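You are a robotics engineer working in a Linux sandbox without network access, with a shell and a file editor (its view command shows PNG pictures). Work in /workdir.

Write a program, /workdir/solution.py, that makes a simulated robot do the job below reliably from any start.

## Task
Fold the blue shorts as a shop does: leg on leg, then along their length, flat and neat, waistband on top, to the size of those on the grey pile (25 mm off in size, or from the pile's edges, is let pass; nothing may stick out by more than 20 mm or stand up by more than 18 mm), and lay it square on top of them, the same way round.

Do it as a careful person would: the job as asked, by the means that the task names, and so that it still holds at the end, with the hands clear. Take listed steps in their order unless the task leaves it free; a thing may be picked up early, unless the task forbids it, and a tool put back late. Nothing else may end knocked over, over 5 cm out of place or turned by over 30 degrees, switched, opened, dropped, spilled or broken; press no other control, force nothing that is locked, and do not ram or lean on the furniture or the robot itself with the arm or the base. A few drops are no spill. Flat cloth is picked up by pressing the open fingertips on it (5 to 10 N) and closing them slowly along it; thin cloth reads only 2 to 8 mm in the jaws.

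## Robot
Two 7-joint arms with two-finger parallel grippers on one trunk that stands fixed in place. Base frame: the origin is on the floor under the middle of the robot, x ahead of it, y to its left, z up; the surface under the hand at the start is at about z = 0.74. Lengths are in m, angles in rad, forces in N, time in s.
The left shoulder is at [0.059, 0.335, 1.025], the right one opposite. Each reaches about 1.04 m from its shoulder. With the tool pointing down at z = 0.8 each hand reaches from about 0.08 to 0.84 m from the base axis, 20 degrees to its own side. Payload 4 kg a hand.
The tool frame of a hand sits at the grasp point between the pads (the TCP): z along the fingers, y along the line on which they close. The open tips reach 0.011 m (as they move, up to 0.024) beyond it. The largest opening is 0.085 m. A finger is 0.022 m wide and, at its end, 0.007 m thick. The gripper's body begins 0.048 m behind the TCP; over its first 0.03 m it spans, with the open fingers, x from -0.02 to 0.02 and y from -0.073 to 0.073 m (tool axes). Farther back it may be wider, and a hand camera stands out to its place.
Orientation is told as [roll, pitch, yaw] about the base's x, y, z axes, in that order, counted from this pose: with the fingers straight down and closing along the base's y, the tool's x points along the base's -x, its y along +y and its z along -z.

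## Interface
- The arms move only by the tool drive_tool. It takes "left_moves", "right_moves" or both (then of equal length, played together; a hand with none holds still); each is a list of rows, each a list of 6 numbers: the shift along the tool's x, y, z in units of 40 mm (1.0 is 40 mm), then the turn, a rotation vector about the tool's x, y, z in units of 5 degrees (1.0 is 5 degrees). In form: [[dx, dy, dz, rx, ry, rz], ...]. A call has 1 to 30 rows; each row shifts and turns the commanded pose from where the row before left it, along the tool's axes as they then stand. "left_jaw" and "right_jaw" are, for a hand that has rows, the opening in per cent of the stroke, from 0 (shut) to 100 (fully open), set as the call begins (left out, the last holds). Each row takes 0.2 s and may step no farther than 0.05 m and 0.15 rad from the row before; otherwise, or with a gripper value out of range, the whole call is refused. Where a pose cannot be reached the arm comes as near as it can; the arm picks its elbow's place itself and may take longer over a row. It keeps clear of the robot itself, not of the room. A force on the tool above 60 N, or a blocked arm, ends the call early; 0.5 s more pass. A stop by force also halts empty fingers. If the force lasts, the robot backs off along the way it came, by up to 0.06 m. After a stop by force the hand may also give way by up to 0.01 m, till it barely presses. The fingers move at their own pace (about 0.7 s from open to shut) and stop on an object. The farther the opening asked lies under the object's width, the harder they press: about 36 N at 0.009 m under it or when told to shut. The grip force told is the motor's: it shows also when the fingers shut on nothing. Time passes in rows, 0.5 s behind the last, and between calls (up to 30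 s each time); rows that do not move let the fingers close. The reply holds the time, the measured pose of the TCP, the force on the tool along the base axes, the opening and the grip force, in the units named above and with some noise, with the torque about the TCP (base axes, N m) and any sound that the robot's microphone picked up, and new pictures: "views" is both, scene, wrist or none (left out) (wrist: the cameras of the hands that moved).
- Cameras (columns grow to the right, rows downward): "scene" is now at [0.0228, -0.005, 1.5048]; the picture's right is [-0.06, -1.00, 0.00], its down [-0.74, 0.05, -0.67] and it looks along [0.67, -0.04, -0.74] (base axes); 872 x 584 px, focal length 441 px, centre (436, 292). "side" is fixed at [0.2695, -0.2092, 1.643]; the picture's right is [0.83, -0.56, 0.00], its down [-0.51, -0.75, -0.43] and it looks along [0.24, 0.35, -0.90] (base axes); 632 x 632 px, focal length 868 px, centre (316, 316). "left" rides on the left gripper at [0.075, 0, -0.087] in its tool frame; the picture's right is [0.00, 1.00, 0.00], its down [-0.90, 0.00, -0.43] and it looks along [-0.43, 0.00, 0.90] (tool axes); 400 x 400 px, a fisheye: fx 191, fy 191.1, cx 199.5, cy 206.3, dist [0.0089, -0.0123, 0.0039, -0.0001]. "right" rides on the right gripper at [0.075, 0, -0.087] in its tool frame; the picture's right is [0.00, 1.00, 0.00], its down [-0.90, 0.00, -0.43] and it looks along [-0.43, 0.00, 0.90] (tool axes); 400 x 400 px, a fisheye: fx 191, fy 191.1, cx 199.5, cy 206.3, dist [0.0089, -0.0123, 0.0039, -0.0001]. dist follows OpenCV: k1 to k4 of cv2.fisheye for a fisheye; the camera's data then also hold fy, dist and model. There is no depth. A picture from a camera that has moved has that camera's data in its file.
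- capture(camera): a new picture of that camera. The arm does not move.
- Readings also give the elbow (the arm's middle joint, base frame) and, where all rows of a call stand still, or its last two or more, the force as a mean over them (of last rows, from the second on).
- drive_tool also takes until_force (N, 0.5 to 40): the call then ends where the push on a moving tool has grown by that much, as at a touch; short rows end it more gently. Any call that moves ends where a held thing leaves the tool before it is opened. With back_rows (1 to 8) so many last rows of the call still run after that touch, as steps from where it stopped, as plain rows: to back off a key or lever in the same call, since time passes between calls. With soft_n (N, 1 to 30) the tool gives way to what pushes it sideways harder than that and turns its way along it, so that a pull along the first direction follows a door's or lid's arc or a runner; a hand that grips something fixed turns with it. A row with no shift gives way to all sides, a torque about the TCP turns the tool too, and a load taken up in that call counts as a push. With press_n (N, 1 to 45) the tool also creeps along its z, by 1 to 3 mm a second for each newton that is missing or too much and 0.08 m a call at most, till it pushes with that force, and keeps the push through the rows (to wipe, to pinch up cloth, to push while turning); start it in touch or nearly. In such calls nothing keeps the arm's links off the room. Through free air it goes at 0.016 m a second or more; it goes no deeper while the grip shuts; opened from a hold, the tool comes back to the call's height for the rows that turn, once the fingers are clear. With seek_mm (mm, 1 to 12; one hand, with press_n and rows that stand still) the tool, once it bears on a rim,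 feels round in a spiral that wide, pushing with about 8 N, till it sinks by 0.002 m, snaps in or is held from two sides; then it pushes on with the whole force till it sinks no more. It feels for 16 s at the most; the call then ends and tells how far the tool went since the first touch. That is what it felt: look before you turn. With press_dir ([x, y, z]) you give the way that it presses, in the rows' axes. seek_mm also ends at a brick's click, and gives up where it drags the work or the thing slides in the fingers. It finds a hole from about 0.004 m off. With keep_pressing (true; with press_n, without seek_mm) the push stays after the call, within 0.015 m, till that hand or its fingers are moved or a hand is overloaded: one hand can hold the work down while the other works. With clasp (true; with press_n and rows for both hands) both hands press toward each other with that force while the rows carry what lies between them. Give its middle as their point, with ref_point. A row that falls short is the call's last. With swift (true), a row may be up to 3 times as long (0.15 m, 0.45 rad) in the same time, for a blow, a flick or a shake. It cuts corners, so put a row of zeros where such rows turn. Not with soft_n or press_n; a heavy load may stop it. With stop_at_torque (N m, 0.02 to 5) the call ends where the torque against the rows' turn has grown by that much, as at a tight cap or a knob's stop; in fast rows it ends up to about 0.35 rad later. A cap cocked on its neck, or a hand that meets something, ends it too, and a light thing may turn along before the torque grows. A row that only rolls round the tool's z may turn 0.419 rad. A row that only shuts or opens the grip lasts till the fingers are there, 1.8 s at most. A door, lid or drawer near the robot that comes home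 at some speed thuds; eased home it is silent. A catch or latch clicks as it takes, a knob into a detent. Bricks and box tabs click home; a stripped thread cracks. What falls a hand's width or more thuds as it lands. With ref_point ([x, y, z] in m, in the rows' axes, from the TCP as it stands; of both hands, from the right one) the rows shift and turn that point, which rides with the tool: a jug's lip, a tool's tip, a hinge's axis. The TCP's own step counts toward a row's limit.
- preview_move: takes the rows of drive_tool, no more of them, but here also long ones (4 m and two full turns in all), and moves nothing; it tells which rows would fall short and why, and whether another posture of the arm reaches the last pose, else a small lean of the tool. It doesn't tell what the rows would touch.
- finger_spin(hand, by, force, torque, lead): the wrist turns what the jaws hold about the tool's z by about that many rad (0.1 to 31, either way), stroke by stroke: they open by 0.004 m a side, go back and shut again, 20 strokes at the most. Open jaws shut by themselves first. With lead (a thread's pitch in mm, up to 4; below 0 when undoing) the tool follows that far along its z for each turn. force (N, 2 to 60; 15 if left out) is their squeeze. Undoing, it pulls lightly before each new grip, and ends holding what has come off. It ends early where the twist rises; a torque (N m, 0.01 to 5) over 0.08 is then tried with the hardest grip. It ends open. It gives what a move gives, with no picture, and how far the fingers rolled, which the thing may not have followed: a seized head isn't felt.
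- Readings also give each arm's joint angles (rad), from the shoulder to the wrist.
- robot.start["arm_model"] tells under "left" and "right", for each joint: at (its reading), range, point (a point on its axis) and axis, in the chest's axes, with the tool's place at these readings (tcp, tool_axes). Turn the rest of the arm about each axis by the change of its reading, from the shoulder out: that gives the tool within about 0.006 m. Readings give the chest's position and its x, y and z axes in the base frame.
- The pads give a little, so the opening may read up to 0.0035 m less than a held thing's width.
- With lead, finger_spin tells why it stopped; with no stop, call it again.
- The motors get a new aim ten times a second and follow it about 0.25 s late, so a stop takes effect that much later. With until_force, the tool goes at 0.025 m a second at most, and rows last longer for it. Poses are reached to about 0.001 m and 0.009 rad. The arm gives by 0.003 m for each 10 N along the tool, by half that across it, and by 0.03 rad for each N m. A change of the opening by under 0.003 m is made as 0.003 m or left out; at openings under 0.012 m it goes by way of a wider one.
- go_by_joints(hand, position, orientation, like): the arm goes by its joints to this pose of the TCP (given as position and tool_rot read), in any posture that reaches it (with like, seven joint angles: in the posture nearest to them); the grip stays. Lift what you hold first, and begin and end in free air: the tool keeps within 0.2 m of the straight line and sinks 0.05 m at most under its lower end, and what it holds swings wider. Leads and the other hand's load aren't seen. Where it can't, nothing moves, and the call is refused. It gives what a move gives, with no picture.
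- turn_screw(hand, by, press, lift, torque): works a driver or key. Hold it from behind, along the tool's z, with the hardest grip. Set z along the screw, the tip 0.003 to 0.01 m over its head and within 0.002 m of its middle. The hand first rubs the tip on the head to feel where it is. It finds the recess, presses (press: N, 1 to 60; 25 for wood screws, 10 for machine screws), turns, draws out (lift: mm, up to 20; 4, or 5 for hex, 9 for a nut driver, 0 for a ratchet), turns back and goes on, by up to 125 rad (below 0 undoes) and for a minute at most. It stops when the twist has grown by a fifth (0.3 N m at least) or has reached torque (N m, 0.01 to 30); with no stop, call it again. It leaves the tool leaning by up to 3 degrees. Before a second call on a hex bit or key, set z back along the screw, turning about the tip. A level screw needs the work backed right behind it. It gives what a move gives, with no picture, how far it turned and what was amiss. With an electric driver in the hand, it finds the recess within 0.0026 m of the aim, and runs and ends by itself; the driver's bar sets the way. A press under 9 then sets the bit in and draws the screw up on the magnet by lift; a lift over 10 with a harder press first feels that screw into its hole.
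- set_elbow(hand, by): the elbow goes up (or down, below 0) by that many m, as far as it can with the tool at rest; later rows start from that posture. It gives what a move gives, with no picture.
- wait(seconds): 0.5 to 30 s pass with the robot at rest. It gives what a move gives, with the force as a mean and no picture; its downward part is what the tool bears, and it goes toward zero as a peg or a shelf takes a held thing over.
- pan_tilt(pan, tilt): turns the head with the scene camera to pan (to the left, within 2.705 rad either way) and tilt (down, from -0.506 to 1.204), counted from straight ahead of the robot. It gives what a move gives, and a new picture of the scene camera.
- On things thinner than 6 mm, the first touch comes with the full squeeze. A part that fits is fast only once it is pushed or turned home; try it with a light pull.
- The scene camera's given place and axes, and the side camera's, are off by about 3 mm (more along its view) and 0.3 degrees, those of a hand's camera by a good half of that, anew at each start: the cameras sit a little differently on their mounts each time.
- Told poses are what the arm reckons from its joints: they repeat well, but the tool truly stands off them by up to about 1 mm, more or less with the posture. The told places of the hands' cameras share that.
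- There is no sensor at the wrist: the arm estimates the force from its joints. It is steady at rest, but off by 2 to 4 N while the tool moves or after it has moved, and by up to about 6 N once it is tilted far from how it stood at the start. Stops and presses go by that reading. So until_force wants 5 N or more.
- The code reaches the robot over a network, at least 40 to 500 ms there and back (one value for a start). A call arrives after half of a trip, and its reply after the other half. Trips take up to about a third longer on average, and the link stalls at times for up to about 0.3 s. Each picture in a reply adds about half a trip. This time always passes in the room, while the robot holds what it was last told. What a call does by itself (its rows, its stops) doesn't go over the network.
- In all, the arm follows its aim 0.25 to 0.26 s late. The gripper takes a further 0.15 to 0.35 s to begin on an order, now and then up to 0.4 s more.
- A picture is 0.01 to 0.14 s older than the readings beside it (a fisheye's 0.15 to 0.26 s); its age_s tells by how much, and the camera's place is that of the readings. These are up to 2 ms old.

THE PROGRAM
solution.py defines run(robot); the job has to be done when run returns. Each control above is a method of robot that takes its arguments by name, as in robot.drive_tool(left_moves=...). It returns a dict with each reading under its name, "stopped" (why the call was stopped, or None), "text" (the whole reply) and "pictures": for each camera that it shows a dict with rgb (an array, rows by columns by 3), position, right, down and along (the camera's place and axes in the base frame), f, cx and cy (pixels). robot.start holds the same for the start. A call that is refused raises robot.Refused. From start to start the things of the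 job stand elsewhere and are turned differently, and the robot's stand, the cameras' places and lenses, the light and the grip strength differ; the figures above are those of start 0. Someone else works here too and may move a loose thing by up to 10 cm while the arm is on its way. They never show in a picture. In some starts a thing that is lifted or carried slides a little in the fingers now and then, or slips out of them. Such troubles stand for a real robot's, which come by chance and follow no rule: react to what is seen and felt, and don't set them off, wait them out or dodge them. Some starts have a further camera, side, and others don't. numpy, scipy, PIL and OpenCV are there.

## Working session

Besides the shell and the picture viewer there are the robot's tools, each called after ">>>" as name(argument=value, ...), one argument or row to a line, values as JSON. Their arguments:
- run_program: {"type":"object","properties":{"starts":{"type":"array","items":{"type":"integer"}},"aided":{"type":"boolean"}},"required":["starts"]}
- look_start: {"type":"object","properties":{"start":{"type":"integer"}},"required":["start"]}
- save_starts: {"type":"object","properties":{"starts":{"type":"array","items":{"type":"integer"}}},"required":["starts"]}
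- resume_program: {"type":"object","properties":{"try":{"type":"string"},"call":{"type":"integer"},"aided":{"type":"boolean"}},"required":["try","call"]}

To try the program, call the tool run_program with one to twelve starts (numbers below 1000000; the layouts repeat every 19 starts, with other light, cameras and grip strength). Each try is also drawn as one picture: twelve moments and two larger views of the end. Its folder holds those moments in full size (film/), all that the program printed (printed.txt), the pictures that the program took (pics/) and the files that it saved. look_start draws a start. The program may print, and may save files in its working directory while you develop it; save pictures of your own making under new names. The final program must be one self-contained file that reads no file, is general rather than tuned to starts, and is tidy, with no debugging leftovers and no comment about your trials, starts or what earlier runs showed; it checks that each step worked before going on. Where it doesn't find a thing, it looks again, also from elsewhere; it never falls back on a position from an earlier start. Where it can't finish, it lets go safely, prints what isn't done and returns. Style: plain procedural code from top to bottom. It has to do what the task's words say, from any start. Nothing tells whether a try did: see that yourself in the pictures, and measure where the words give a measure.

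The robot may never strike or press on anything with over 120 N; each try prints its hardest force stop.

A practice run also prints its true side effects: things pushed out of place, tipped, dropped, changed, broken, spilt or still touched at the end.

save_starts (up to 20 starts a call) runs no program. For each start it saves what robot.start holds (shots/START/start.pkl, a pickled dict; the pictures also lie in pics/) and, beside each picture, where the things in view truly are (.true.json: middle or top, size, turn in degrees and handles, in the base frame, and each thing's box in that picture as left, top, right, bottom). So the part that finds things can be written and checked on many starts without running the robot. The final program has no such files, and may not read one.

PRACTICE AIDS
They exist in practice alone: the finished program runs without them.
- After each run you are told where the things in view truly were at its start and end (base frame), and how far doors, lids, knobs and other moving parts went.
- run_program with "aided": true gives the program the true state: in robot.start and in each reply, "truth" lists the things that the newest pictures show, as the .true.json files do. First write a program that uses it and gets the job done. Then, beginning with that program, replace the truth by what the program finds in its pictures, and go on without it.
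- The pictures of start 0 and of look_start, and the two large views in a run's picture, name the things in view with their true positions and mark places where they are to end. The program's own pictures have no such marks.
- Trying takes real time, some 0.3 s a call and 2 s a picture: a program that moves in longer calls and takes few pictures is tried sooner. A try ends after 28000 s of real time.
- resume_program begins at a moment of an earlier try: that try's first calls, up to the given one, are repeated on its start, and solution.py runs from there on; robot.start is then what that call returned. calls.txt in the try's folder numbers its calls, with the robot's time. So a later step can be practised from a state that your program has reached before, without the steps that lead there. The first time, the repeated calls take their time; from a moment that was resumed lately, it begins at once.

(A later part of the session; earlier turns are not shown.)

View /workdir/dev/m1.png

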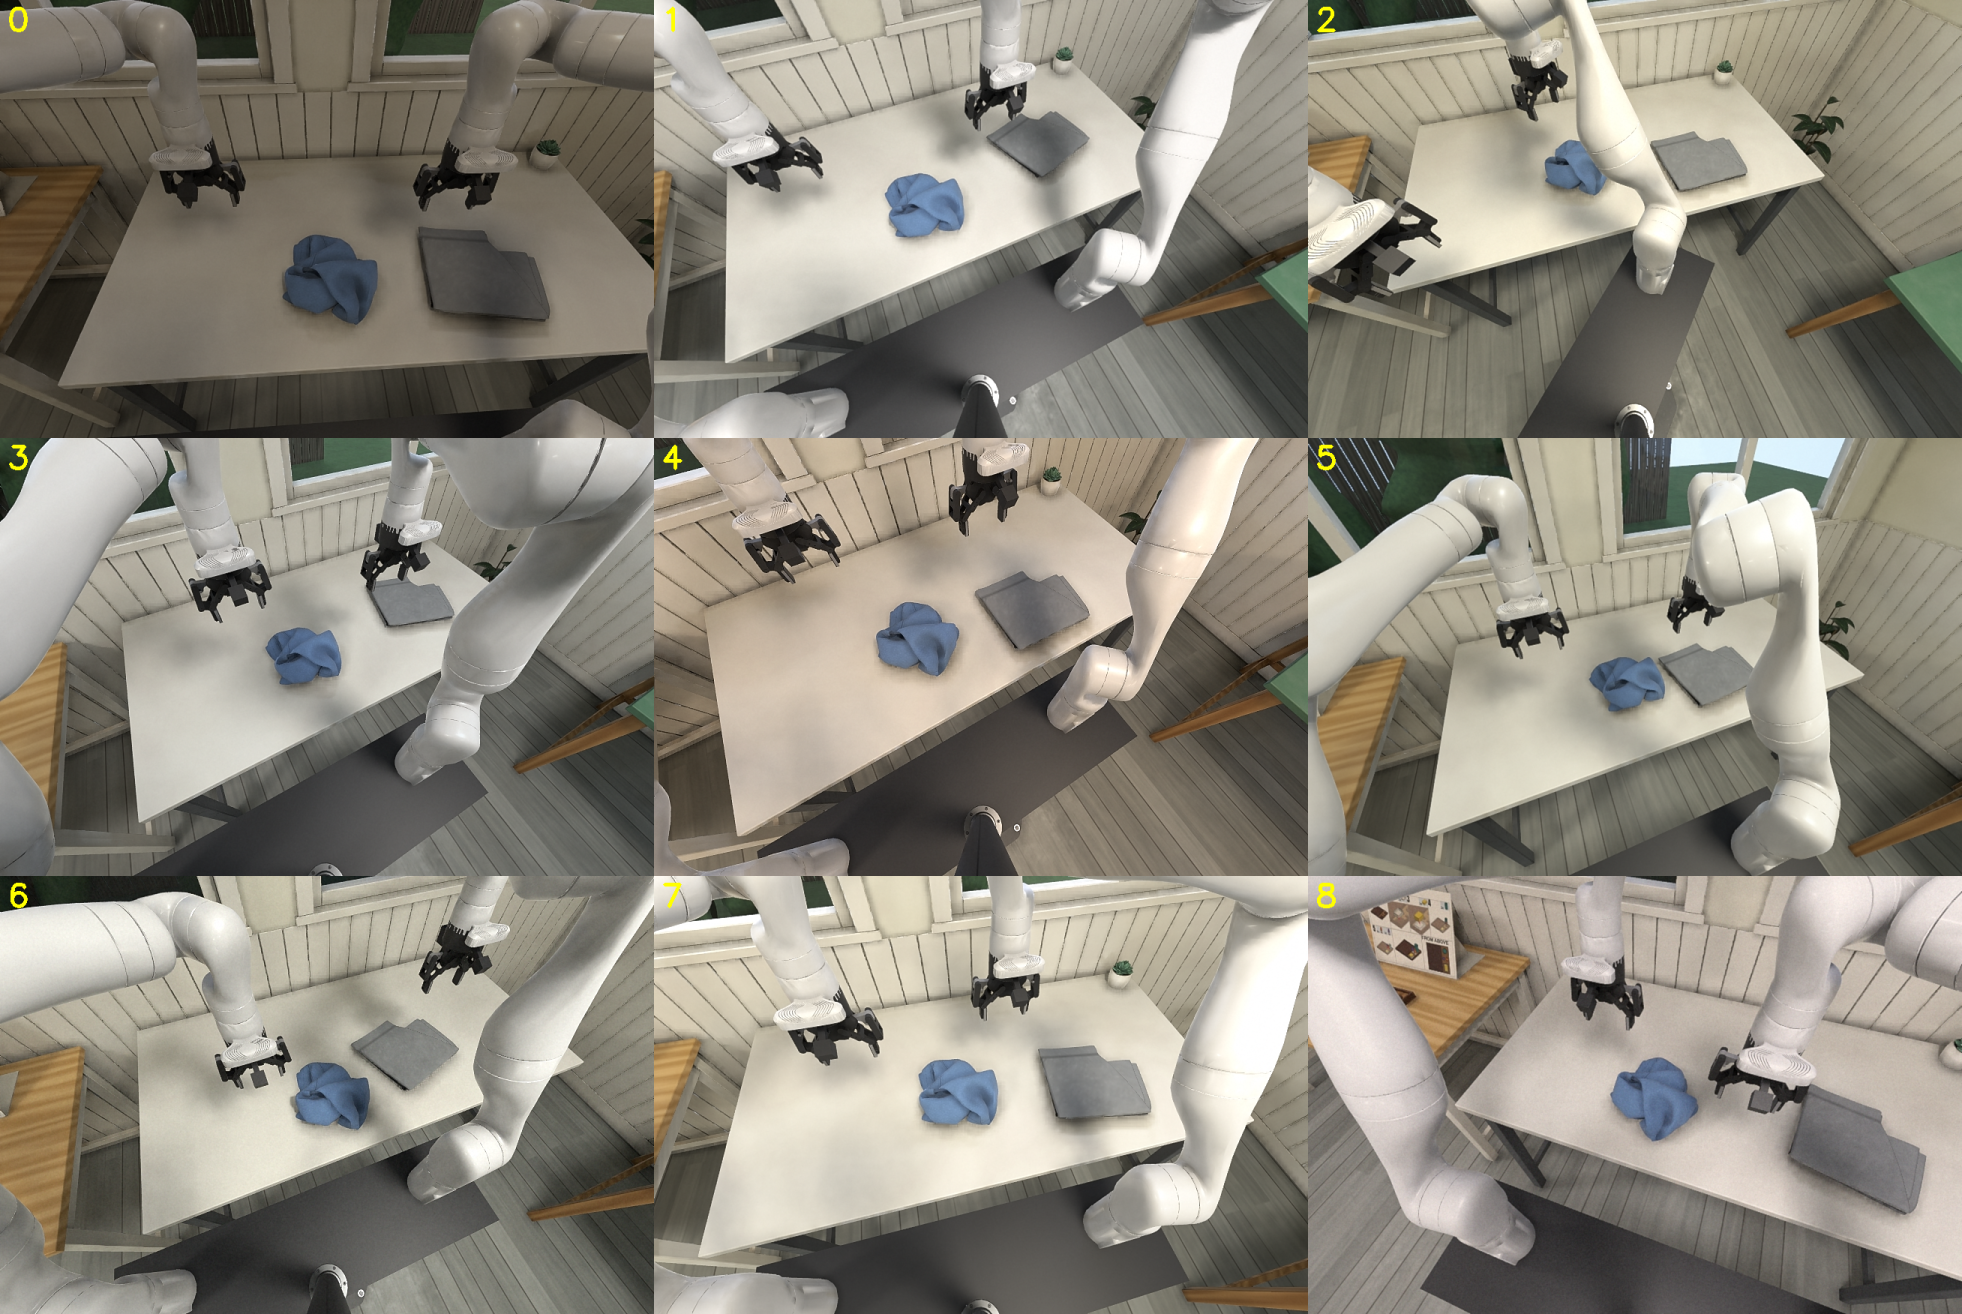

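View /workdir/dev/m2.png

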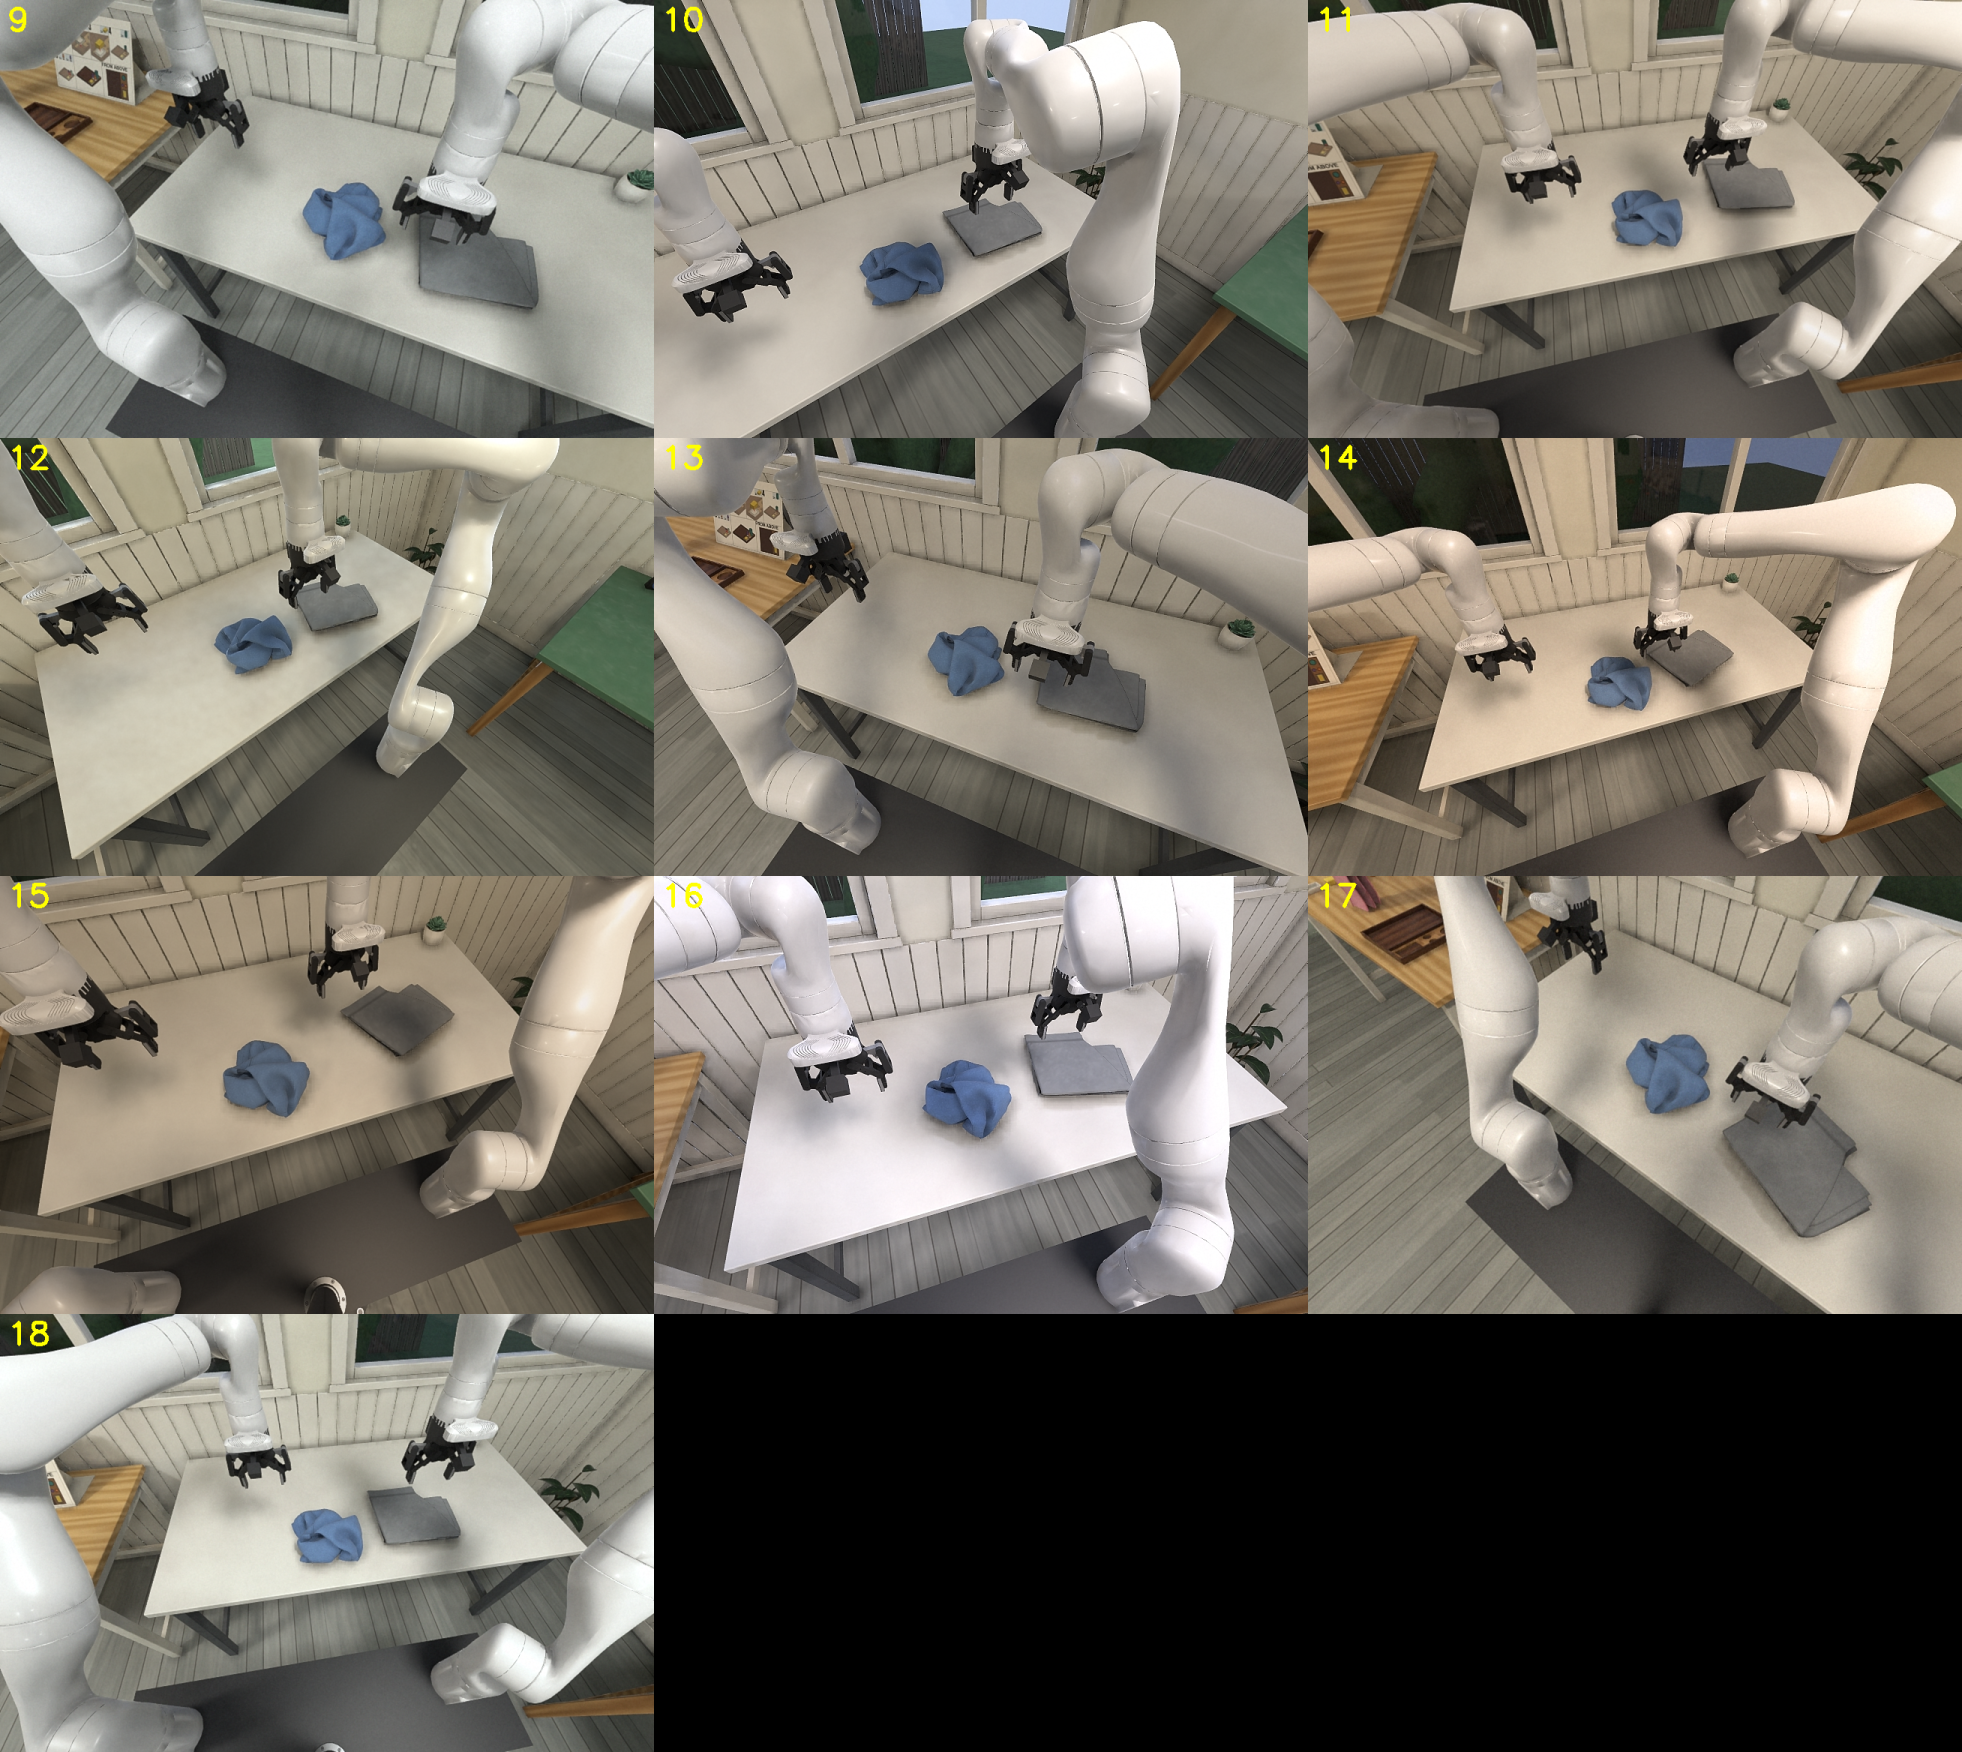

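```bash
cd /workdir; python3 - <<'E'
import json,pickle
for s in range(19):
    d=pickle.load(open(f'shots/{s}/start.pkl','rb'))
    print(s,d['chest position'],d['head pan, tilt'], d['pictures']['side']['position'], d['pictures']['side']['f'], d['pictures']['scene']['rgb'].shape)
    for o in json.load(open(f'shots/{s}/pics/000_scene.true.json'))['things']:
        o.pop('box',None)
        print('   ',*o.values())
E
python3 -c "import sys; print(sys.version)"; python3 -c "help('modules')" 2>/dev/null | tail -70
```

```text
0 [0.0, 0.0, 1.0248] [-0.063, 0.836] [ 0.2695 -0.2092  1.643 ] 868.2 (584, 872, 3)
    blue shorts [0.492, -0.053, 0.769] [[0.444, 0.074, 0.741], [0.361, -0.104, 0.741], [0.516, -0.177, 0.752], [0.615, 0.041, 0.742]] 0.829 [[0.429, 0.019, 0.748], [0.402, -0.095, 0.741], [0.562, -0.084, 0.742], [0.478, 0.045, 0.745]] 0.2 [0.581, 0.02, 0.742]
    folded grey shorts [0.49, -0.463, 0.764] [0.317, 0.278, 0.016] -97.0 0 [0.756, 0.772]
    folded grey shorts [0.483, -0.467, 0.748] [0.317, 0.278, 0.016] -100.0 0 [0.737, 0.758]
1 [0.0001, -0.0, 1.025] [-0.422, 1.068] [ 0.2804 -0.1001  1.6552] 731.0 (584, 872, 3)
    blue shorts [0.49, -0.052, 0.769] [[0.426, 0.068, 0.741], [0.367, -0.12, 0.741], [0.53, -0.173, 0.752], [0.612, 0.041, 0.75]] 0.829 [[0.419, 0.011, 0.748], [0.407, -0.106, 0.741], [0.564, -0.074, 0.742], [0.463, 0.043, 0.745]] 0.2 [0.569, 0.032, 0.742]
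    folded grey shorts [0.601, -0.548, 0.764] [0.317, 0.278, 0.016] -71.0 0 [0.756, 0.772]
    folded grey shorts [0.593, -0.55, 0.748] [0.317, 0.278, 0.016] -73.0 0 [0.737, 0.758]
2 [-0.0, -0.0001, 1.0248] [-1.086, 0.998] [ 0.6879 -0.2652  1.6768] 686.9 (584, 872, 3)
    blue shorts [0.489, -0.59, 0.769] [[0.569, -0.48, 0.741], [0.374, -0.509, 0.741], [0.398, -0.678, 0.752], [0.635, -0.641, 0.742]] 0.829 [[0.514, -0.498, 0.748], [0.404, -0.538, 0.741], [0.502, -0.666, 0.742], [0.563, -0.524, 0.745]] 0.2 [0.599, -0.624, 0.742]
3 [-0.0001, 0.0, 1.025] [-0.483, 0.941] [ 0.3622 -0.1925  1.6352] 868.2 (584, 872, 3)
    blue shorts [0.528, -0.225, 0.769] [[0.465, -0.105, 0.741], [0.404, -0.292, 0.741], [0.567, -0.346, 0.752], [0.65, -0.132, 0.75]] 0.829 [[0.457, -0.162, 0.748], [0.444, -0.278, 0.741], [0.602, -0.248, 0.742], [0.502, -0.13, 0.745]] 0.2 [0.608, -0.142, 0.742]
4 [-0.0001, 0.0, 1.0248] [-0.538, 1.093] [ 0.2779 -0.1981  1.6551] 868.2 (584, 872, 3)
    blue shorts [0.48, -0.085, 0.769] [[0.491, 0.05, 0.741], [0.34, -0.076, 0.741], [0.448, -0.208, 0.752], [0.633, -0.073, 0.75]] 0.829 [[0.454, 0.006, 0.748], [0.381, -0.085, 0.741], [0.53, -0.144, 0.742], [0.509, 0.009, 0.745]] 0.2 [0.592, -0.058, 0.742]
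    folded grey shorts [0.409, -0.483, 0.764] [0.317, 0.278, 0.016] -91.0 0 [0.756, 0.772]
    folded grey shorts [0.401, -0.494, 0.748] [0.317, 0.278, 0.016] -94.0 0 [0.737, 0.758]
5 [0.0001, 0.0001, 1.0247] [-0.361, 0.764] [ 0.2749 -0.1704  1.5992] 868.2 (584, 872, 3)
    blue shorts [0.638, -0.229, 0.769] [[0.742, -0.116, 0.746], [0.548, -0.127, 0.741], [0.535, -0.323, 0.741], [0.705, -0.337, 0.752]] 0.829 [[0.554, -0.184, 0.748], [0.57, -0.3, 0.741], [0.715, -0.233, 0.742], [0.59, -0.142, 0.745]] 0.2 [0.696, -0.129, 0.742]
    folded grey shorts [0.597, -0.554, 0.764] [0.317, 0.278, 0.016] -82.0 0 [0.756, 0.772]
    folded grey shorts [0.593, -0.562, 0.748] [0.317, 0.278, 0.016] -84.0 0 [0.737, 0.758]
6 [-0.0001, 0.0002, 1.0249] [-0.374, 1.026] [ 0.3033 -0.0666  2.0207] 868.2 (584, 872, 3)
    blue shorts [0.411, -0.197, 0.769] [[0.383, -0.064, 0.741], [0.274, -0.228, 0.741], [0.416, -0.324, 0.752], [0.547, -0.123, 0.742]] 0.829 [[0.36, -0.117, 0.748], [0.316, -0.226, 0.741], [0.476, -0.239, 0.742], [0.412, -0.098, 0.745]] 0.2 [0.51, -0.139, 0.742]
    folded grey shorts [0.504, -0.535, 0.764] [0.317, 0.278, 0.016] -70.0 0 [0.756, 0.772]
    folded grey shorts [0.496, -0.536, 0.748] [0.317, 0.278, 0.016] -73.0 0 [0.737, 0.758]
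7 [-0.0001, -0.0, 1.0249] [-0.237, 0.988] [ 0.2045 -0.0319  1.6207] 868.2 (584, 872, 3)
    blue shorts [0.508, -0.066, 0.769] [[0.446, 0.055, 0.741], [0.384, -0.132, 0.741], [0.546, -0.187, 0.752], [0.631, 0.026, 0.75]] 0.829 [[0.438, -0.002, 0.748], [0.424, -0.119, 0.741], [0.581, -0.089, 0.742], [0.483, 0.029, 0.745]] 0.2 [0.589, 0.017, 0.742]
    folded grey shorts [0.455, -0.498, 0.764] [0.317, 0.278, 0.016] -98.0 0 [0.756, 0.772]
    folded grey shorts [0.448, -0.501, 0.748] [0.317, 0.278, 0.016] -101.0 0 [0.737, 0.758]
8 [-0.0, 0.0001, 1.0246] [0.337, 0.949] [ 0.2519 -0.0551  1.5603] 868.2 (584, 872, 3)
    blue shorts [0.532, 0.148, 0.769] [[0.502, 0.28, 0.741], [0.395, 0.115, 0.741], [0.539, 0.021, 0.752], [0.674, 0.206, 0.75]] 0.829 [[0.48, 0.227, 0.748], [0.437, 0.118, 0.741], [0.597, 0.107, 0.742], [0.531, 0.246, 0.745]] 0.2 [0.63, 0.208, 0.742]
9 [0.0001, 0.0002, 1.0248] [0.377, 0.915] [0.7101 0.3005 1.6045] 731.3 (584, 872, 3)
    blue shorts [0.575, 0.184, 0.769] [[0.576, 0.32, 0.741], [0.434, 0.184, 0.741], [0.552, 0.059, 0.752], [0.728, 0.199, 0.746]] 0.829 [[0.542, 0.274, 0.748], [0.476, 0.177, 0.741], [0.629, 0.13, 0.742], [0.597, 0.281, 0.745]] 0.2 [0.684, 0.22, 0.742]
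    folded grey shorts [0.588, -0.185, 0.764] [0.317, 0.278, 0.016] -79.0 0 [0.756, 0.772]
    folded grey shorts [0.585, -0.191, 0.748] [0.317, 0.278, 0.016] -82.0 0 [0.737, 0.758]
10 [-0.0001, -0.0, 1.0248] [-0.611, 0.7] [ 0.7628 -0.0357  2.0405] 868.2 (584, 872, 3)
    blue shorts [0.677, -0.214, 0.769] [[0.619, -0.091, 0.741], [0.551, -0.276, 0.741], [0.711, -0.336, 0.752], [0.803, -0.126, 0.75]] 0.829 [[0.609, -0.148, 0.748], [0.591, -0.264, 0.741], [0.75, -0.239, 0.742], [0.655, -0.118, 0.745]] 0.2 [0.76, -0.134, 0.742]
11 [0.0001, -0.0, 1.0247] [-0.211, 0.92] [0.7171 0.0182 1.568 ] 868.2 (584, 872, 3)
    blue shorts [0.554, -0.176, 0.769] [[0.492, -0.055, 0.741], [0.43, -0.242, 0.741], [0.592, -0.297, 0.752], [0.677, -0.084, 0.75]] 0.829 [[0.484, -0.112, 0.748], [0.47, -0.229, 0.741], [0.628, -0.199, 0.742], [0.529, -0.081, 0.745]] 0.2 [0.634, -0.093, 0.742]
12 [-0.0, 0.0002, 1.0248] [-0.689, 0.918] [ 0.6584 -0.224   1.6212] 868.2 (584, 872, 3)
    blue shorts [0.649, -0.239, 0.769] [[0.578, -0.123, 0.741], [0.53, -0.314, 0.741], [0.696, -0.357, 0.752], [0.765, -0.139, 0.75]] 0.829 [[0.574, -0.181, 0.748], [0.569, -0.298, 0.741], [0.724, -0.257, 0.742], [0.617, -0.146, 0.745]] 0.2 [0.723, -0.151, 0.742]
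13 [0.0001, -0.0001, 1.0248] [0.375, 0.866] [0.5325 0.2308 1.671 ] 868.2 (584, 872, 3)
    blue shorts [0.589, 0.291, 0.769] [[0.582, 0.427, 0.741], [0.449, 0.282, 0.741], [0.574, 0.165, 0.752], [0.739, 0.325, 0.75]] 0.829 [[0.551, 0.378, 0.748], [0.491, 0.278, 0.741], [0.646, 0.24, 0.742], [0.605, 0.389, 0.745]] 0.2 [0.696, 0.334, 0.742]
    folded grey shorts [0.643, -0.095, 0.764] [0.317, 0.278, 0.016] -84.0 0 [0.756, 0.772]
    folded grey shorts [0.638, -0.106, 0.748] [0.317, 0.278, 0.016] -87.0 0 [0.737, 0.758]
14 [-0.0001, -0.0001, 1.0246] [-0.293, 0.801] [0.561  0.0724 1.6064] 868.2 (584, 872, 3)
    blue shorts [0.608, -0.139, 0.769] [[0.568, -0.009, 0.741], [0.474, -0.182, 0.741], [0.624, -0.265, 0.752], [0.749, -0.078, 0.746]] 0.829 [[0.55, -0.063, 0.748], [0.516, -0.176, 0.741], [0.676, -0.174, 0.742], [0.6, -0.04, 0.745]] 0.2 [0.702, -0.071, 0.742]
    folded grey shorts [0.689, -0.47, 0.764] [0.317, 0.278, 0.016] -66.0 0 [0.756, 0.772]
    folded grey shorts [0.677, -0.468, 0.748] [0.317, 0.278, 0.016] -68.0 0 [0.737, 0.758]
15 [0.0, -0.0001, 1.0247] [-0.316, 1.045] [0.5877 0.0524 1.635 ] 679.2 (584, 872, 3)
    blue shorts [0.52, -0.005, 0.769] [[0.503, 0.13, 0.741], [0.381, -0.025, 0.741], [0.515, -0.132, 0.752], [0.667, 0.039, 0.75]] 0.829 [[0.476, 0.079, 0.748], [0.423, -0.026, 0.741], [0.581, -0.052, 0.742], [0.529, 0.093, 0.745]] 0.2 [0.624, 0.045, 0.742]
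    folded grey shorts [0.646, -0.5, 0.764] [0.317, 0.278, 0.016] -66.0 0 [0.756, 0.772]
    folded grey shorts [0.635, -0.498, 0.748] [0.317, 0.278, 0.016] -68.0 0 [0.737, 0.758]
16 [0.0, 0.0001, 1.0251] [-0.291, 0.881] [ 0.308  -0.1165  1.6188] 868.2 (584, 872, 3)
    blue shorts [0.608, -0.16, 0.769] [[0.613, -0.024, 0.741], [0.467, -0.156, 0.741], [0.582, -0.284, 0.752], [0.76, -0.14, 0.75]] 0.829 [[0.578, -0.069, 0.748], [0.509, -0.164, 0.741], [0.661, -0.216, 0.742], [0.633, -0.064, 0.745]] 0.2 [0.719, -0.127, 0.742]
    folded grey shorts [0.646, -0.542, 0.764] [0.317, 0.278, 0.016] -101.0 0 [0.756, 0.772]
    folded grey shorts [0.641, -0.544, 0.748] [0.317, 0.278, 0.016] -104.0 0 [0.737, 0.758]
17 [0.0001, 0.0, 1.0248] [0.656, 1.004] [0.4475 0.1678 1.6566] 868.2 (584, 872, 3)
    blue shorts [0.494, 0.295, 0.769] [[0.469, 0.428, 0.741], [0.356, 0.267, 0.741], [0.496, 0.168, 0.752], [0.641, 0.339, 0.746]] 0.829 [[0.444, 0.376, 0.748], [0.398, 0.268, 0.741], [0.558, 0.252, 0.742], [0.497, 0.394, 0.745]] 0.2 [0.594, 0.351, 0.742]
    folded grey shorts [0.475, -0.107, 0.764] [0.317, 0.278, 0.016] -112.0 0 [0.756, 0.772]
    folded grey shorts [0.477, -0.103, 0.748] [0.317, 0.278, 0.016] -115.0 0 [0.737, 0.758]
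18 [-0.0002, -0.0001, 1.0248] [-0.152, 0.92] [ 0.3328 -0.3336  1.5964] 868.2 (584, 872, 3)
    blue shorts [0.556, -0.093, 0.769] [[0.662, 0.019, 0.75], [0.475, 0.016, 0.741], [0.445, -0.179, 0.741], [0.614, -0.206, 0.752]] 0.829 [[0.476, -0.041, 0.748], [0.482, -0.159, 0.741], [0.633, -0.103, 0.742], [0.515, -0.003, 0.745]] 0.2 [0.622, 0.003, 0.742]
    folded grey shorts [0.618, -0.442, 0.764] [0.317, 0.278, 0.016] -90.0 0 [0.756, 0.772]
    folded grey shorts [0.61, -0.455, 0.748] [0.317, 0.278, 0.016] -93.0 0 [0.737, 0.758]
3.13.15 (main, Aug  5 2026, 12:25:43) [GCC 15.3.0]
_blake2             _testclinic_limited gettext             shlex
_bz2                _testexternalinspection glfw                shutil
_codecs             _testimportmultiple glob                signal
_codecs_cn          _testinternalcapi   graphlib            site
_codecs_hk          _testlimitedcapi    grp                 smtplib
_codecs_iso2022     _testmultiphase     gzip                socket
_codecs_jp          _testsinglephase    hashlib             socketserver
_codecs_kr          _thread             heapq               sqlite3
_codecs_tw          _threading_local    hmac                sre_compile
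_collections        _tokenize           html                sre_constants
_collections_abc    _tracemalloc        http                sre_parse
_colorize           _typing             idlelib             ssl
_compat_pickle      _uuid               imaplib             stat
_compression        _warnings           importlib           statistics
_contextvars        _weakref            importlib_resources string
_csv                _weakrefset         inspect             stringprep
_ctypes             _xxtestfuzz         io                  struct
_ctypes_test        _zoneinfo           ipaddress           subprocess
_curses             abc                 itertools           symtable
_curses_panel       absl                json                sys
_datetime           antigravity         keyword             sysconfig
_dbm                argparse            linecache           syslog
_decimal            array               locale              tabnanny
_elementtree        ast                 logging             tarfile
_functools          asyncio             lzma                tempfile
_gdbm               atexit              mailbox             termios
_hashlib            base64              marshal             test
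_heapq              bdb                 math                textwrap
_imp                binascii            mimetypes           this
_interpchannels     bisect              mmap                threading
_interpqueues       builtins            modulefinder        time
_interpreters       bz2                 mujoco              timeit
_io                 cProfile            multiprocessing     tkinter
_ios_support        calendar            netrc               token
_json               cmath               ntpath              tokenize
_locale             cmd                 nturl2path          tomllib
_lsprof             code                numbers             trace
_lzma               codecs              numpy               traceback
_markupbase         codeop              opcode              tracemalloc
_md5                collections         operator            tty
_multibytecodec     colorsys            optparse            turtle
_multiprocessing    compileall          os                  turtledemo
_opcode             concurrent          pathlib             types
_opcode_metadata    configparser        pdb                 typing
_operator           contextlib          pickle              typing_extensions
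_osx_support        contextvars         pickletools         unicodedata
_pickle             copy                pkgutil             unittest
_posixshmem         copyreg             platform            urllib
_posixsubprocess    csv                 plistlib            uuid
_py_abc             ctypes              poplib              venv
_pydatetime         curses              posix               warnings
_pydecimal          cv2                 posixpath           wave
_pyio               dataclasses         pprint              weakref
_pylong             datetime            profile             webbrowser
_pyrepl             dbm                 pstats              wsgiref
_queue              decimal             pty                 xml
_random             difflib             pwd                 xmlrpc
_sha1               dis                 py_compile          xxlimited
_sha2               doctest             pyclbr              xxlimited_35
_sha3               email               pydoc               xxsubtype
_signal             encodings           pydoc_data          zipapp
_sitebuiltins       ensurepip           pyexpat             zipfile
_socket             enum                queue               zipimport
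_sqlite3            errno               quopri              zipp
_sre                etils               random              zlib
_ssl                faulthandler        re                  zoneinfo

Enter any module name to get more help.  Or, type "modules spam" to search
for modules whose name or summary contain the string "spam".
```

```bash
cd /workdir; cat > dev/lib0.py <<'E'
import time, pickle
import numpy as np, cv2
from scipy.spatial.transform import Rotation as Rot
R0 = np.diag([-1., 1., -1.])
S = {}
def rot(roll=0., pitch=0., yaw=0.):
    return Rot.from_euler('xyz', [roll, pitch, yaw]).as_matrix() @ R0
def note(r):
    for k, v in r.items():
        if k != 'pictures': S[k] = v
    return r
def pose(h):
    return np.array(S[h + '_position']), rot(*S[h + '_tool_rot'])
def rel(p0, Ra, p1, Rb):
    return list(Ra.T @ (p1 - p0) / 0.04) + list(Rot.from_matrix(Ra.T @ Rb).as_rotvec() / np.radians(5))
def move(robot, left=None, right=None, step=0.045, turn=0.14, hold=0, **kw):
    paths = {h: (w if isinstance(w, list) else [w]) for h, w in (('left', left), ('right', right)) if w is not None}
    cur = {h: pose(h) for h in paths}
    rows = {h: [] for h in paths}
    for i in range(len(next(iter(paths.values())))):
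        n = 1
        tg = {}
        for h in paths:
            p, R = paths[h][i]
            p = np.array(p, float); R = cur[h][1] if R is None else R
            v = Rot.from_matrix(cur[h][1].T @ R).as_rotvec()
            tg[h] = (p, R, v)
            n = max(n, int(np.ceil(np.linalg.norm(p - cur[h][0]) / step)), int(np.ceil(np.linalg.norm(v) / turn)))
        for h in paths:
            p0, Ra = cur[h]; p, R, v = tg[h]
            a, A = p0, Ra
            for k in range(1, n + 1):
                b, B = p0 + (p - p0) * k / n, Ra @ Rot.from_rotvec(v * k / n).as_matrix()
                rows[h].append([float(x) for x in rel(a, A, b, B)]); a, A = b, B
            cur[h] = (p, R)
    for h in rows: rows[h] += [[0.] * 6] * hold
    n = len(next(iter(rows.values())))
    views = kw.pop('views', None)
    for i in range(0, n, 30):
        a = {h + '_moves': rows[h][i:i + 30] for h in rows}
        if views and i + 30 >= n: a['views'] = views
        t0 = time.time()
        r = note(robot.drive_tool(**a, **kw))
        print('call %d rows, real %.1f, t %.1f' % (min(30, n - i), time.time() - t0, r['t']), r['stopped'], *[(h, r[h + '_position'], r[h + '_force'], r[h + '_gripper_width']) for h in rows])
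        if r['stopped']: break
    return r
def jaw(robot, h, pc, n=4, **kw):
    t0 = time.time()
    r = note(robot.drive_tool(**{h + '_moves': [[0.] * 6] * n, h + '_jaw': pc}, **kw))
    print('jaw', h, pc, 'real %.1f t %.1f' % (time.time() - t0, r['t']), r[h + '_position'], r[h + '_force'], r[h + '_gripper_width'], r[h + '_finger_force'])
    return r
def truth(r):
    t = r.get('truth')
    if t:
        for o in t:
            if 'blue' in o['name']: print('   TRUTH', {k: v for k, v in o.items() if k not in ('name', 'box')})
E
cat > dev/e1.py <<'E'
def run(robot):
    note(robot.start)
    print(robot.start.get('truth'))
    print([a for a in dir(robot) if not a.startswith('_')])
    r = move(robot, left=([0.45, 0.35, 1.1], rot()), right=([0.56, -0.46, 0.92], rot()), views='wrist')
    print(r['text']); print(r.keys())
    t0=time.time(); r = robot.pan_tilt(pan=-0.7, tilt=0.9); print('pan', time.time()-t0)
    t0=time.time(); r = robot.pan_tilt(pan=0., tilt=0.9); print('pan', time.time()-t0)
    r = move(robot, left=([0.47, -0.03, 0.92], rot()), right=([0.45, -0.45, 1.1], rot()), views='wrist')
    r = move(robot, left=([0.47, -0.03, 0.74], rot()), until_force=6)
    print(r['text'])
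    r = jaw(robot, 'left', 0)
    r = move(robot, left=([0.55, 0.0, 1.40], rot()), views='both'); truth(r)
    print(r['text'])
    r = robot.capture(camera='side'); truth(r)
    r = move(robot, right=([0.45, -0.35, 1.0], rot(roll=1.3)), views='both'); truth(r)
    print(r['text'])
E
cat dev/lib0.py dev/e1.py > solution.py
```

```text
(no output)
```

>>> run_program(
  starts=[0],
  aided=true,
)

```text
start 0: the program ran to its end; ended at 27 s after 9 calls; force stops 0; side effects: sleep shorts is still touched; picture: runs/002_start0/film.png
truly, at the start (base frame, m): blue shorts middle [0.492, -0.053, 0.769], its own corners (two of the hem, then the upper outer ends) [[0.429, 0.019, 0.748], [0.402, -0.095, 0.741], [0.562, -0.084, 0.742], [0.478, 0.045, 0.745]], the middle of its top edge [0.581, 0.02, 0.742], 20% lying open; folded grey shorts middle [0.49, -0.463, 0.764], turned -97.0 degrees; folded grey shorts middle [0.483, -0.467, 0.748], turned -100.0 degrees
truly, at the end (base frame, m): blue shorts middle [0.52, -0.013, 1.005], its own corners (two of the hem, then the upper outer ends) [[0.441, -0.033, 0.975], [0.438, -0.046, 0.874], [0.567, -0.059, 0.863], [0.528, 0.029, 0.813]], the middle of its top edge [0.649, 0.022, 0.894], 14% lying open; folded grey shorts middle [0.49, -0.463, 0.764], turned -97.0 degrees; folded grey shorts middle [0.483, -0.467, 0.748], turned -100.0 degrees
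12, -0.0141, 1.156]
left_tool_rot: [0.005, 0.003, 0.0]
left_force: [-1.0, -0.8, -3.3]
left_wrist_torque: [0.02, -0.08, -0.07]
left_gripper_width: 0.0052
left_finger_force: 35.4
left_joint angles: [0.588, 0.799, -0.328, 0.307, 0.265, 2.054, 2.443]
left_elbow: [0.3129, 0.1679, 1.32]
left hand out of reach, approached as far as the arm can: row 9 (row 9: joint 6 at its end (1 is at the shoulder); short by 0.018 m and 0.0 rad)
right_position: [0.4498, -0.4507, 1.1007]
right_tool_rot: [-0.002, -0.003, 0.005]
right_force: [1.0, -1.3, -0.7]
right_wrist_torque: [0.13, 0.16, 0.19]
right_gripper_width: 0.0853
right_finger_force: 0.0
right_joint angles: [-1.114, 0.548, -1.408, 1.398, 0.545, 1.632, 2.918]
right_elbow: [0.145, -0.527, 1.387]
left joints allow a turn about the tool's z of: [0.698, -5.585]
chest position: [0.0, 0.0, 1.0248]
chest axes: [[1.0, 0.0, 0.0], [0.0, 1.0, 0.0], [0.0, 0.0, 1.0]]
head pan, tilt: [0.0, 0.901]
   TRUTH {'centre': [0.52, -0.014, 1.005], 'corners': [[0.646, 0.049, 0.913], [0.369, 0.005, 1.029], [0.405, -0.083, 1.108], [0.595, -0.087, 0.872]], 'top_z': 1.164, 'own_corners': [[0.442, -0.035, 0.975], [0.438, -0.048, 0.874], [0.567, -0.058, 0.863], [0.526, 0.024, 0.813]], 'lies_open': 0.13, 'neck': [0.65, 0.024, 0.894]}
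call 10 rows, real 28.6, t 26.3 None ('right', [0.4495, -0.3494, 1.0005], [-1.4, -0.9, 2.2], 0.0853)
   TRUTH {'centre': [0.52, -0.013, 1.006], 'corners': [[0.649, 0.046, 0.914], [0.369, 0.009, 1.029], [0.401, -0.077, 1.108], [0.594, -0.089, 0.873]], 'top_z': 1.164, 'own_corners': [[0.441, -0.034, 0.975], [0.438, -0.047, 0.874], [0.567, -0.059, 0.863], [0.528, 0.028, 0.813]], 'lies_open': 0.14, 'neck': [0.649, 0.022, 0.895]}
t: 26.3
left_position: [0.5207, -0.0141, 1.1562]
left_tool_rot: [0.005, 0.003, 0.0]
left_force: [-0.1, 0.6, -4.8]
left_wrist_torque: [-0.11, -0.01, 0.06]
left_gripper_width: 0.0052
left_finger_force: 35.8
left_joint angles: [0.588, 0.796, -0.33, 0.312, 0.265, 2.053, 2.442]
left_elbow: [0.3119, 0.1688, 1.32]
right_position: [0.4495, -0.3494, 1.0005]
right_tool_rot: [1.3, 0.002, 0.004]
right_force: [-1.4, -0.9, 2.2]
right_wrist_torque: [-0.29, -0.04, 0.14]
right_gripper_width: 0.0853
right_finger_force: 0.0
right_joint angles: [-1.295, 1.648, -1.819, 1.616, 0.41, 1.361, 2.812]
right_elbow: [0.162, -0.7379, 0.9989]
right joints allow a turn about the tool's z of: [6.283, -0.873]
chest position: [0.0, 0.0, 1.0248]
chest axes: [[1.0, 0.0, 0.0], [0.0, 1.0, 0.0], [0.0, 0.0, 1.0]]
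head pan, tilt: [0.0, 0.901]
```

```bash
cd /workdir; cat runs/002_start0/printed.txt | cut -c1-400 | head -120; ls -R runs/002_start0; cat runs/002_start0/calls.txt | cut -c1-200
```

```text
[{'name': 'blue shorts', 'centre': [0.492, -0.053, 0.769], 'corners': [[0.444, 0.074, 0.741], [0.361, -0.104, 0.741], [0.516, -0.177, 0.752], [0.615, 0.041, 0.742]], 'top_z': 0.829, 'own_corners': [[0.429, 0.019, 0.748], [0.402, -0.095, 0.741], [0.562, -0.084, 0.742], [0.478, 0.045, 0.745]], 'lies_open': 0.2, 'neck': [0.581, 0.02, 0.742]}, {'name': 'folded grey shorts', 'centre': [0.49, -0.463, 0.
['Refused', 'start']
call 6 rows, real 3.7, t 2.0 None ('left', [0.4488, 0.3502, 1.0996], [-0.9, -0.1, -1.2], 0.0853) ('right', [0.56, -0.46, 0.9193], [1.4, 0.3, 0.3], 0.0853)
t: 2.0
left_position: [0.4488, 0.3502, 1.0996]
left_tool_rot: [-0.002, -0.002, 0.0]
left_force: [-0.9, -0.1, -1.2]
left_wrist_torque: [-0.07, -0.2, -0.13]
left_gripper_width: 0.0853
left_finger_force: 0.1
left_joint angles: [-0.586, 0.244, -0.693, 1.464, 0.154, 1.487, 3.037]
left_elbow: [0.138, 0.39, 1.4339]
right_position: [0.56, -0.46, 0.9193]
right_tool_rot: [0.0, 0.002, -0.003]
right_force: [1.4, 0.3, 0.3]
right_wrist_torque: [-0.07, 0.11, 0.14]
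right_gripper_width: 0.0853
right_finger_force: 0.0
right_joint angles: [-0.815, 0.885, -1.134, 1.419, 0.803, 1.342, 2.786]
right_elbow: [0.2739, -0.571, 1.2959]
left joints allow a turn about the tool's z of: [0.0, -6.283]
right joints allow a turn about the tool's z of: [6.283, -0.349]
chest position: [0.0, 0.0, 1.0248]
chest axes: [[1.0, 0.0, 0.0], [0.0, 1.0, 0.0], [0.0, 0.0, 1.0]]
head pan, tilt: [-0.063, 0.836]
dict_keys(['stopped', 'text', 't', 'left_position', 'left_tool_rot', 'left_force', 'left_wrist_torque', 'left_gripper_width', 'left_finger_force', 'left_joint angles', 'left_elbow', 'right_position', 'right_tool_rot', 'right_force', 'right_wrist_torque', 'right_gripper_width', 'right_finger_force', 'right_joint angles', 'right_elbow', "left joints allow a turn about the tool's z of", "right joints
pan 3.2412049770355225
pan 3.1224112510681152
call 10 rows, real 5.2, t 8.8 None ('left', [0.4713, -0.0287, 0.9202], [-0.9, 0.5, -0.9], 0.0853) ('right', [0.4498, -0.4507, 1.1008], [1.7, -1.2, -2.2], 0.0853)
call 5 rows, real 45.8, t 15.8 stopped in row 5 (left hand): the force on the tool changed by as much as was asked; the commanded pose now lies on the row's line, as far along as the tool got ('left', [0.4706, -0.0304, 0.7788], [-0.5, 1.6, 2.2], 0.0855)
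t: 15.8
left_position: [0.4706, -0.0304, 0.7788]
left_tool_rot: [-0.003, -0.002, 0.0]
left_force: [-0.5, 1.6, 2.2]
left_wrist_torque: [-0.47, -0.09, -0.04]
left_gripper_width: 0.0855
left_finger_force: 0.9
left_joint angles: [0.417, 0.932, -0.552, 1.457, 0.562, 0.909, 2.005]
left_elbow: [0.3701, 0.2001, 1.278]
right_position: [0.4496, -0.4507, 1.1008]
right_tool_rot: [-0.002, -0.003, 0.005]
right_force: [1.1, -1.7, -0.9]
right_wrist_torque: [0.24, 0.21, 0.2]
right_gripper_width: 0.0853
right_finger_force: 0.0
right_joint angles: [-1.114, 0.548, -1.408, 1.398, 0.545, 1.632, 2.918]
right_elbow: [0.145, -0.527, 1.387]
left joints allow a turn about the tool's z of: [1.396, -6.283]
chest position: [-0.0001, 0.0, 1.0248]
chest axes: [[1.0, 0.0, 0.0001], [0.0, 1.0, 0.0], [-0.0001, 0.0, 1.0]]
head pan, tilt: [0.0, 0.901]
stopped in row 5 (left hand): the force on the tool changed by as much as was asked; the commanded pose now lies on the row's line, as far along as the tool got
jaw left 0 real 59.3 t 19.2 [0.4707, -0.0313, 0.7818] [-1.7, -0.4, 6.7] 0.0064 24.3
call 14 rows, real 55.1, t 23.3 None ('left', [0.5212, -0.0141, 1.156], [-1.0, -0.8, -3.3], 0.0052)
   TRUTH {'centre': [0.52, -0.013, 1.005], 'corners': [[0.648, 0.047, 0.913], [0.37, 0.01, 1.029], [0.4, -0.074, 1.107], [0.594, -0.089, 0.872]], 'top_z': 1.164, 'own_corners': [[0.442, -0.032, 0.974], [0.438, -0.044, 0.874], [0.568, -0.058, 0.862], [0.527, 0.029, 0.813]], 'lies_open': 0.14, 'neck': [0.65, 0.022, 0.894]}
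t: 23.3
left_position: [0.5212, -0.0141, 1.156]
left_tool_rot: [0.005, 0.003, 0.0]
left_force: [-1.0, -0.8, -3.3]
left_wrist_torque: [0.02, -0.08, -0.07]
left_gripper_width: 0.0052
left_finger_force: 35.4
left_joint angles: [0.588, 0.799, -0.328, 0.307, 0.265, 2.054, 2.443]
left_elbow: [0.3129, 0.1679, 1.32]
left hand out of reach, approached as far as the arm can: row 9 (row 9: joint 6 at its end (1 is at the shoulder); short by 0.018 m and 0.0 rad)
right_position: [0.4498, -0.4507, 1.1007]
right_tool_rot: [-0.002, -0.003, 0.005]
right_force: [1.0, -1.3, -0.7]
right_wrist_torque: [0.13, 0.16, 0.19]
right_gripper_width: 0.0853
right_finger_force: 0.0
right_joint angles: [-1.114, 0.548, -1.408, 1.398, 0.545, 1.632, 2.918]
right_elbow: [0.145, -0.527, 1.387]
left joints allow a turn about the tool's z of: [0.698, -5.585]
chest position: [0.0, 0.0, 1.0248]
chest axes: [[1.0, 0.0, 0.0], [0.0, 1.0, 0.0], [0.0, 0.0, 1.0]]
head pan, tilt: [0.0, 0.901]
   TRUTH {'centre': [0.52, -0.014, 1.005], 'corners': [[0.646, 0.049, 0.913], [0.369, 0.005, 1.029], [0.405, -0.083, 1.108], [0.595, -0.087, 0.872]], 'top_z': 1.164, 'own_corners': [[0.442, -0.035, 0.975], [0.438, -0.048, 0.874], [0.567, -0.058, 0.863], [0.526, 0.024, 0.813]], 'lies_open': 0.13, 'neck': [0.65, 0.024, 0.894]}
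call 10 rows, real 28.6, t 26.3 None ('right', [0.4495, -0.3494, 1.0005], [-1.4, -0.9, 2.2], 0.0853)
   TRUTH {'centre': [0.52, -0.013, 1.006], 'corners': [[0.649, 0.046, 0.914], [0.369, 0.009, 1.029], [0.401, -0.077, 1.108], [0.594, -0.089, 0.873]], 'top_z': 1.164, 'own_corners': [[0.441, -0.034, 0.975], [0.438, -0.047, 0.874], [0.567, -0.059, 0.863], [0.528, 0.028, 0.813]], 'lies_open': 0.14, 'neck': [0.649, 0.022, 0.895]}
t: 26.3
left_position: [0.5207, -0.0141, 1.1562]
left_tool_rot: [0.005, 0.003, 0.0]
left_force: [-0.1, 0.6, -4.8]
left_wrist_torque: [-0.11, -0.01, 0.06]
left_gripper_width: 0.0052
left_finger_force: 35.8
left_joint angles: [0.588, 0.796, -0.33, 0.312, 0.265, 2.053, 2.442]
left_elbow: [0.3119, 0.1688, 1.32]
right_position: [0.4495, -0.3494, 1.0005]
right_tool_rot: [1.3, 0.002, 0.004]
right_force: [-1.4, -0.9, 2.2]
right_wrist_torque: [-0.29, -0.04, 0.14]
right_gripper_width: 0.0853
right_finger_force: 0.0
right_joint angles: [-1.295, 1.648, -1.819, 1.616, 0.41, 1.361, 2.812]
right_elbow: [0.162, -0.7379, 0.9989]
right joints allow a turn about the tool's z of: [6.283, -0.873]
chest position: [0.0, 0.0, 1.0248]
chest axes: [[1.0, 0.0, 0.0], [0.0, 1.0, 0.0], [0.0, 0.0, 1.0]]
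head pan, tilt: [0.0, 0.901]
runs/002_start0:
calls.txt
film
film.png
pics
printed.txt
solution.py

runs/002_start0/film:
00_0s.png
01_4s.png
02_4s.png
03_5s.png
04_5s.png
05_16s.png
06_16s.png
07_23s.png
08_23s.png
09_26s.png
10_26s.png
11_27s.png

runs/002_start0/pics:
000_left.json
000_left.png
000_right.json
000_right.png
000_scene.json
000_scene.png
000_side.json
000_side.png
001_left.json
001_left.png
001_right.json
001_right.png
002_scene.json
002_scene.png
003_scene.json
003_scene.png
004_left.json
004_left.png
004_right.json
004_right.png
008_left.json
008_left.png
008_scene.json
008_scene.png
009_side.json
009_side.png
010_right.json
010_right.png
010_scene.json
010_scene.png
1 2.0 s drive_tool
2 3.7 s pan_tilt
3 5.4 s pan_tilt
4 8.8 s drive_tool
5 15.8 s drive_tool
6 19.2 s drive_tool
7 23.3 s drive_tool
8 23.6 s capture
9 26.3 s drive_tool
```

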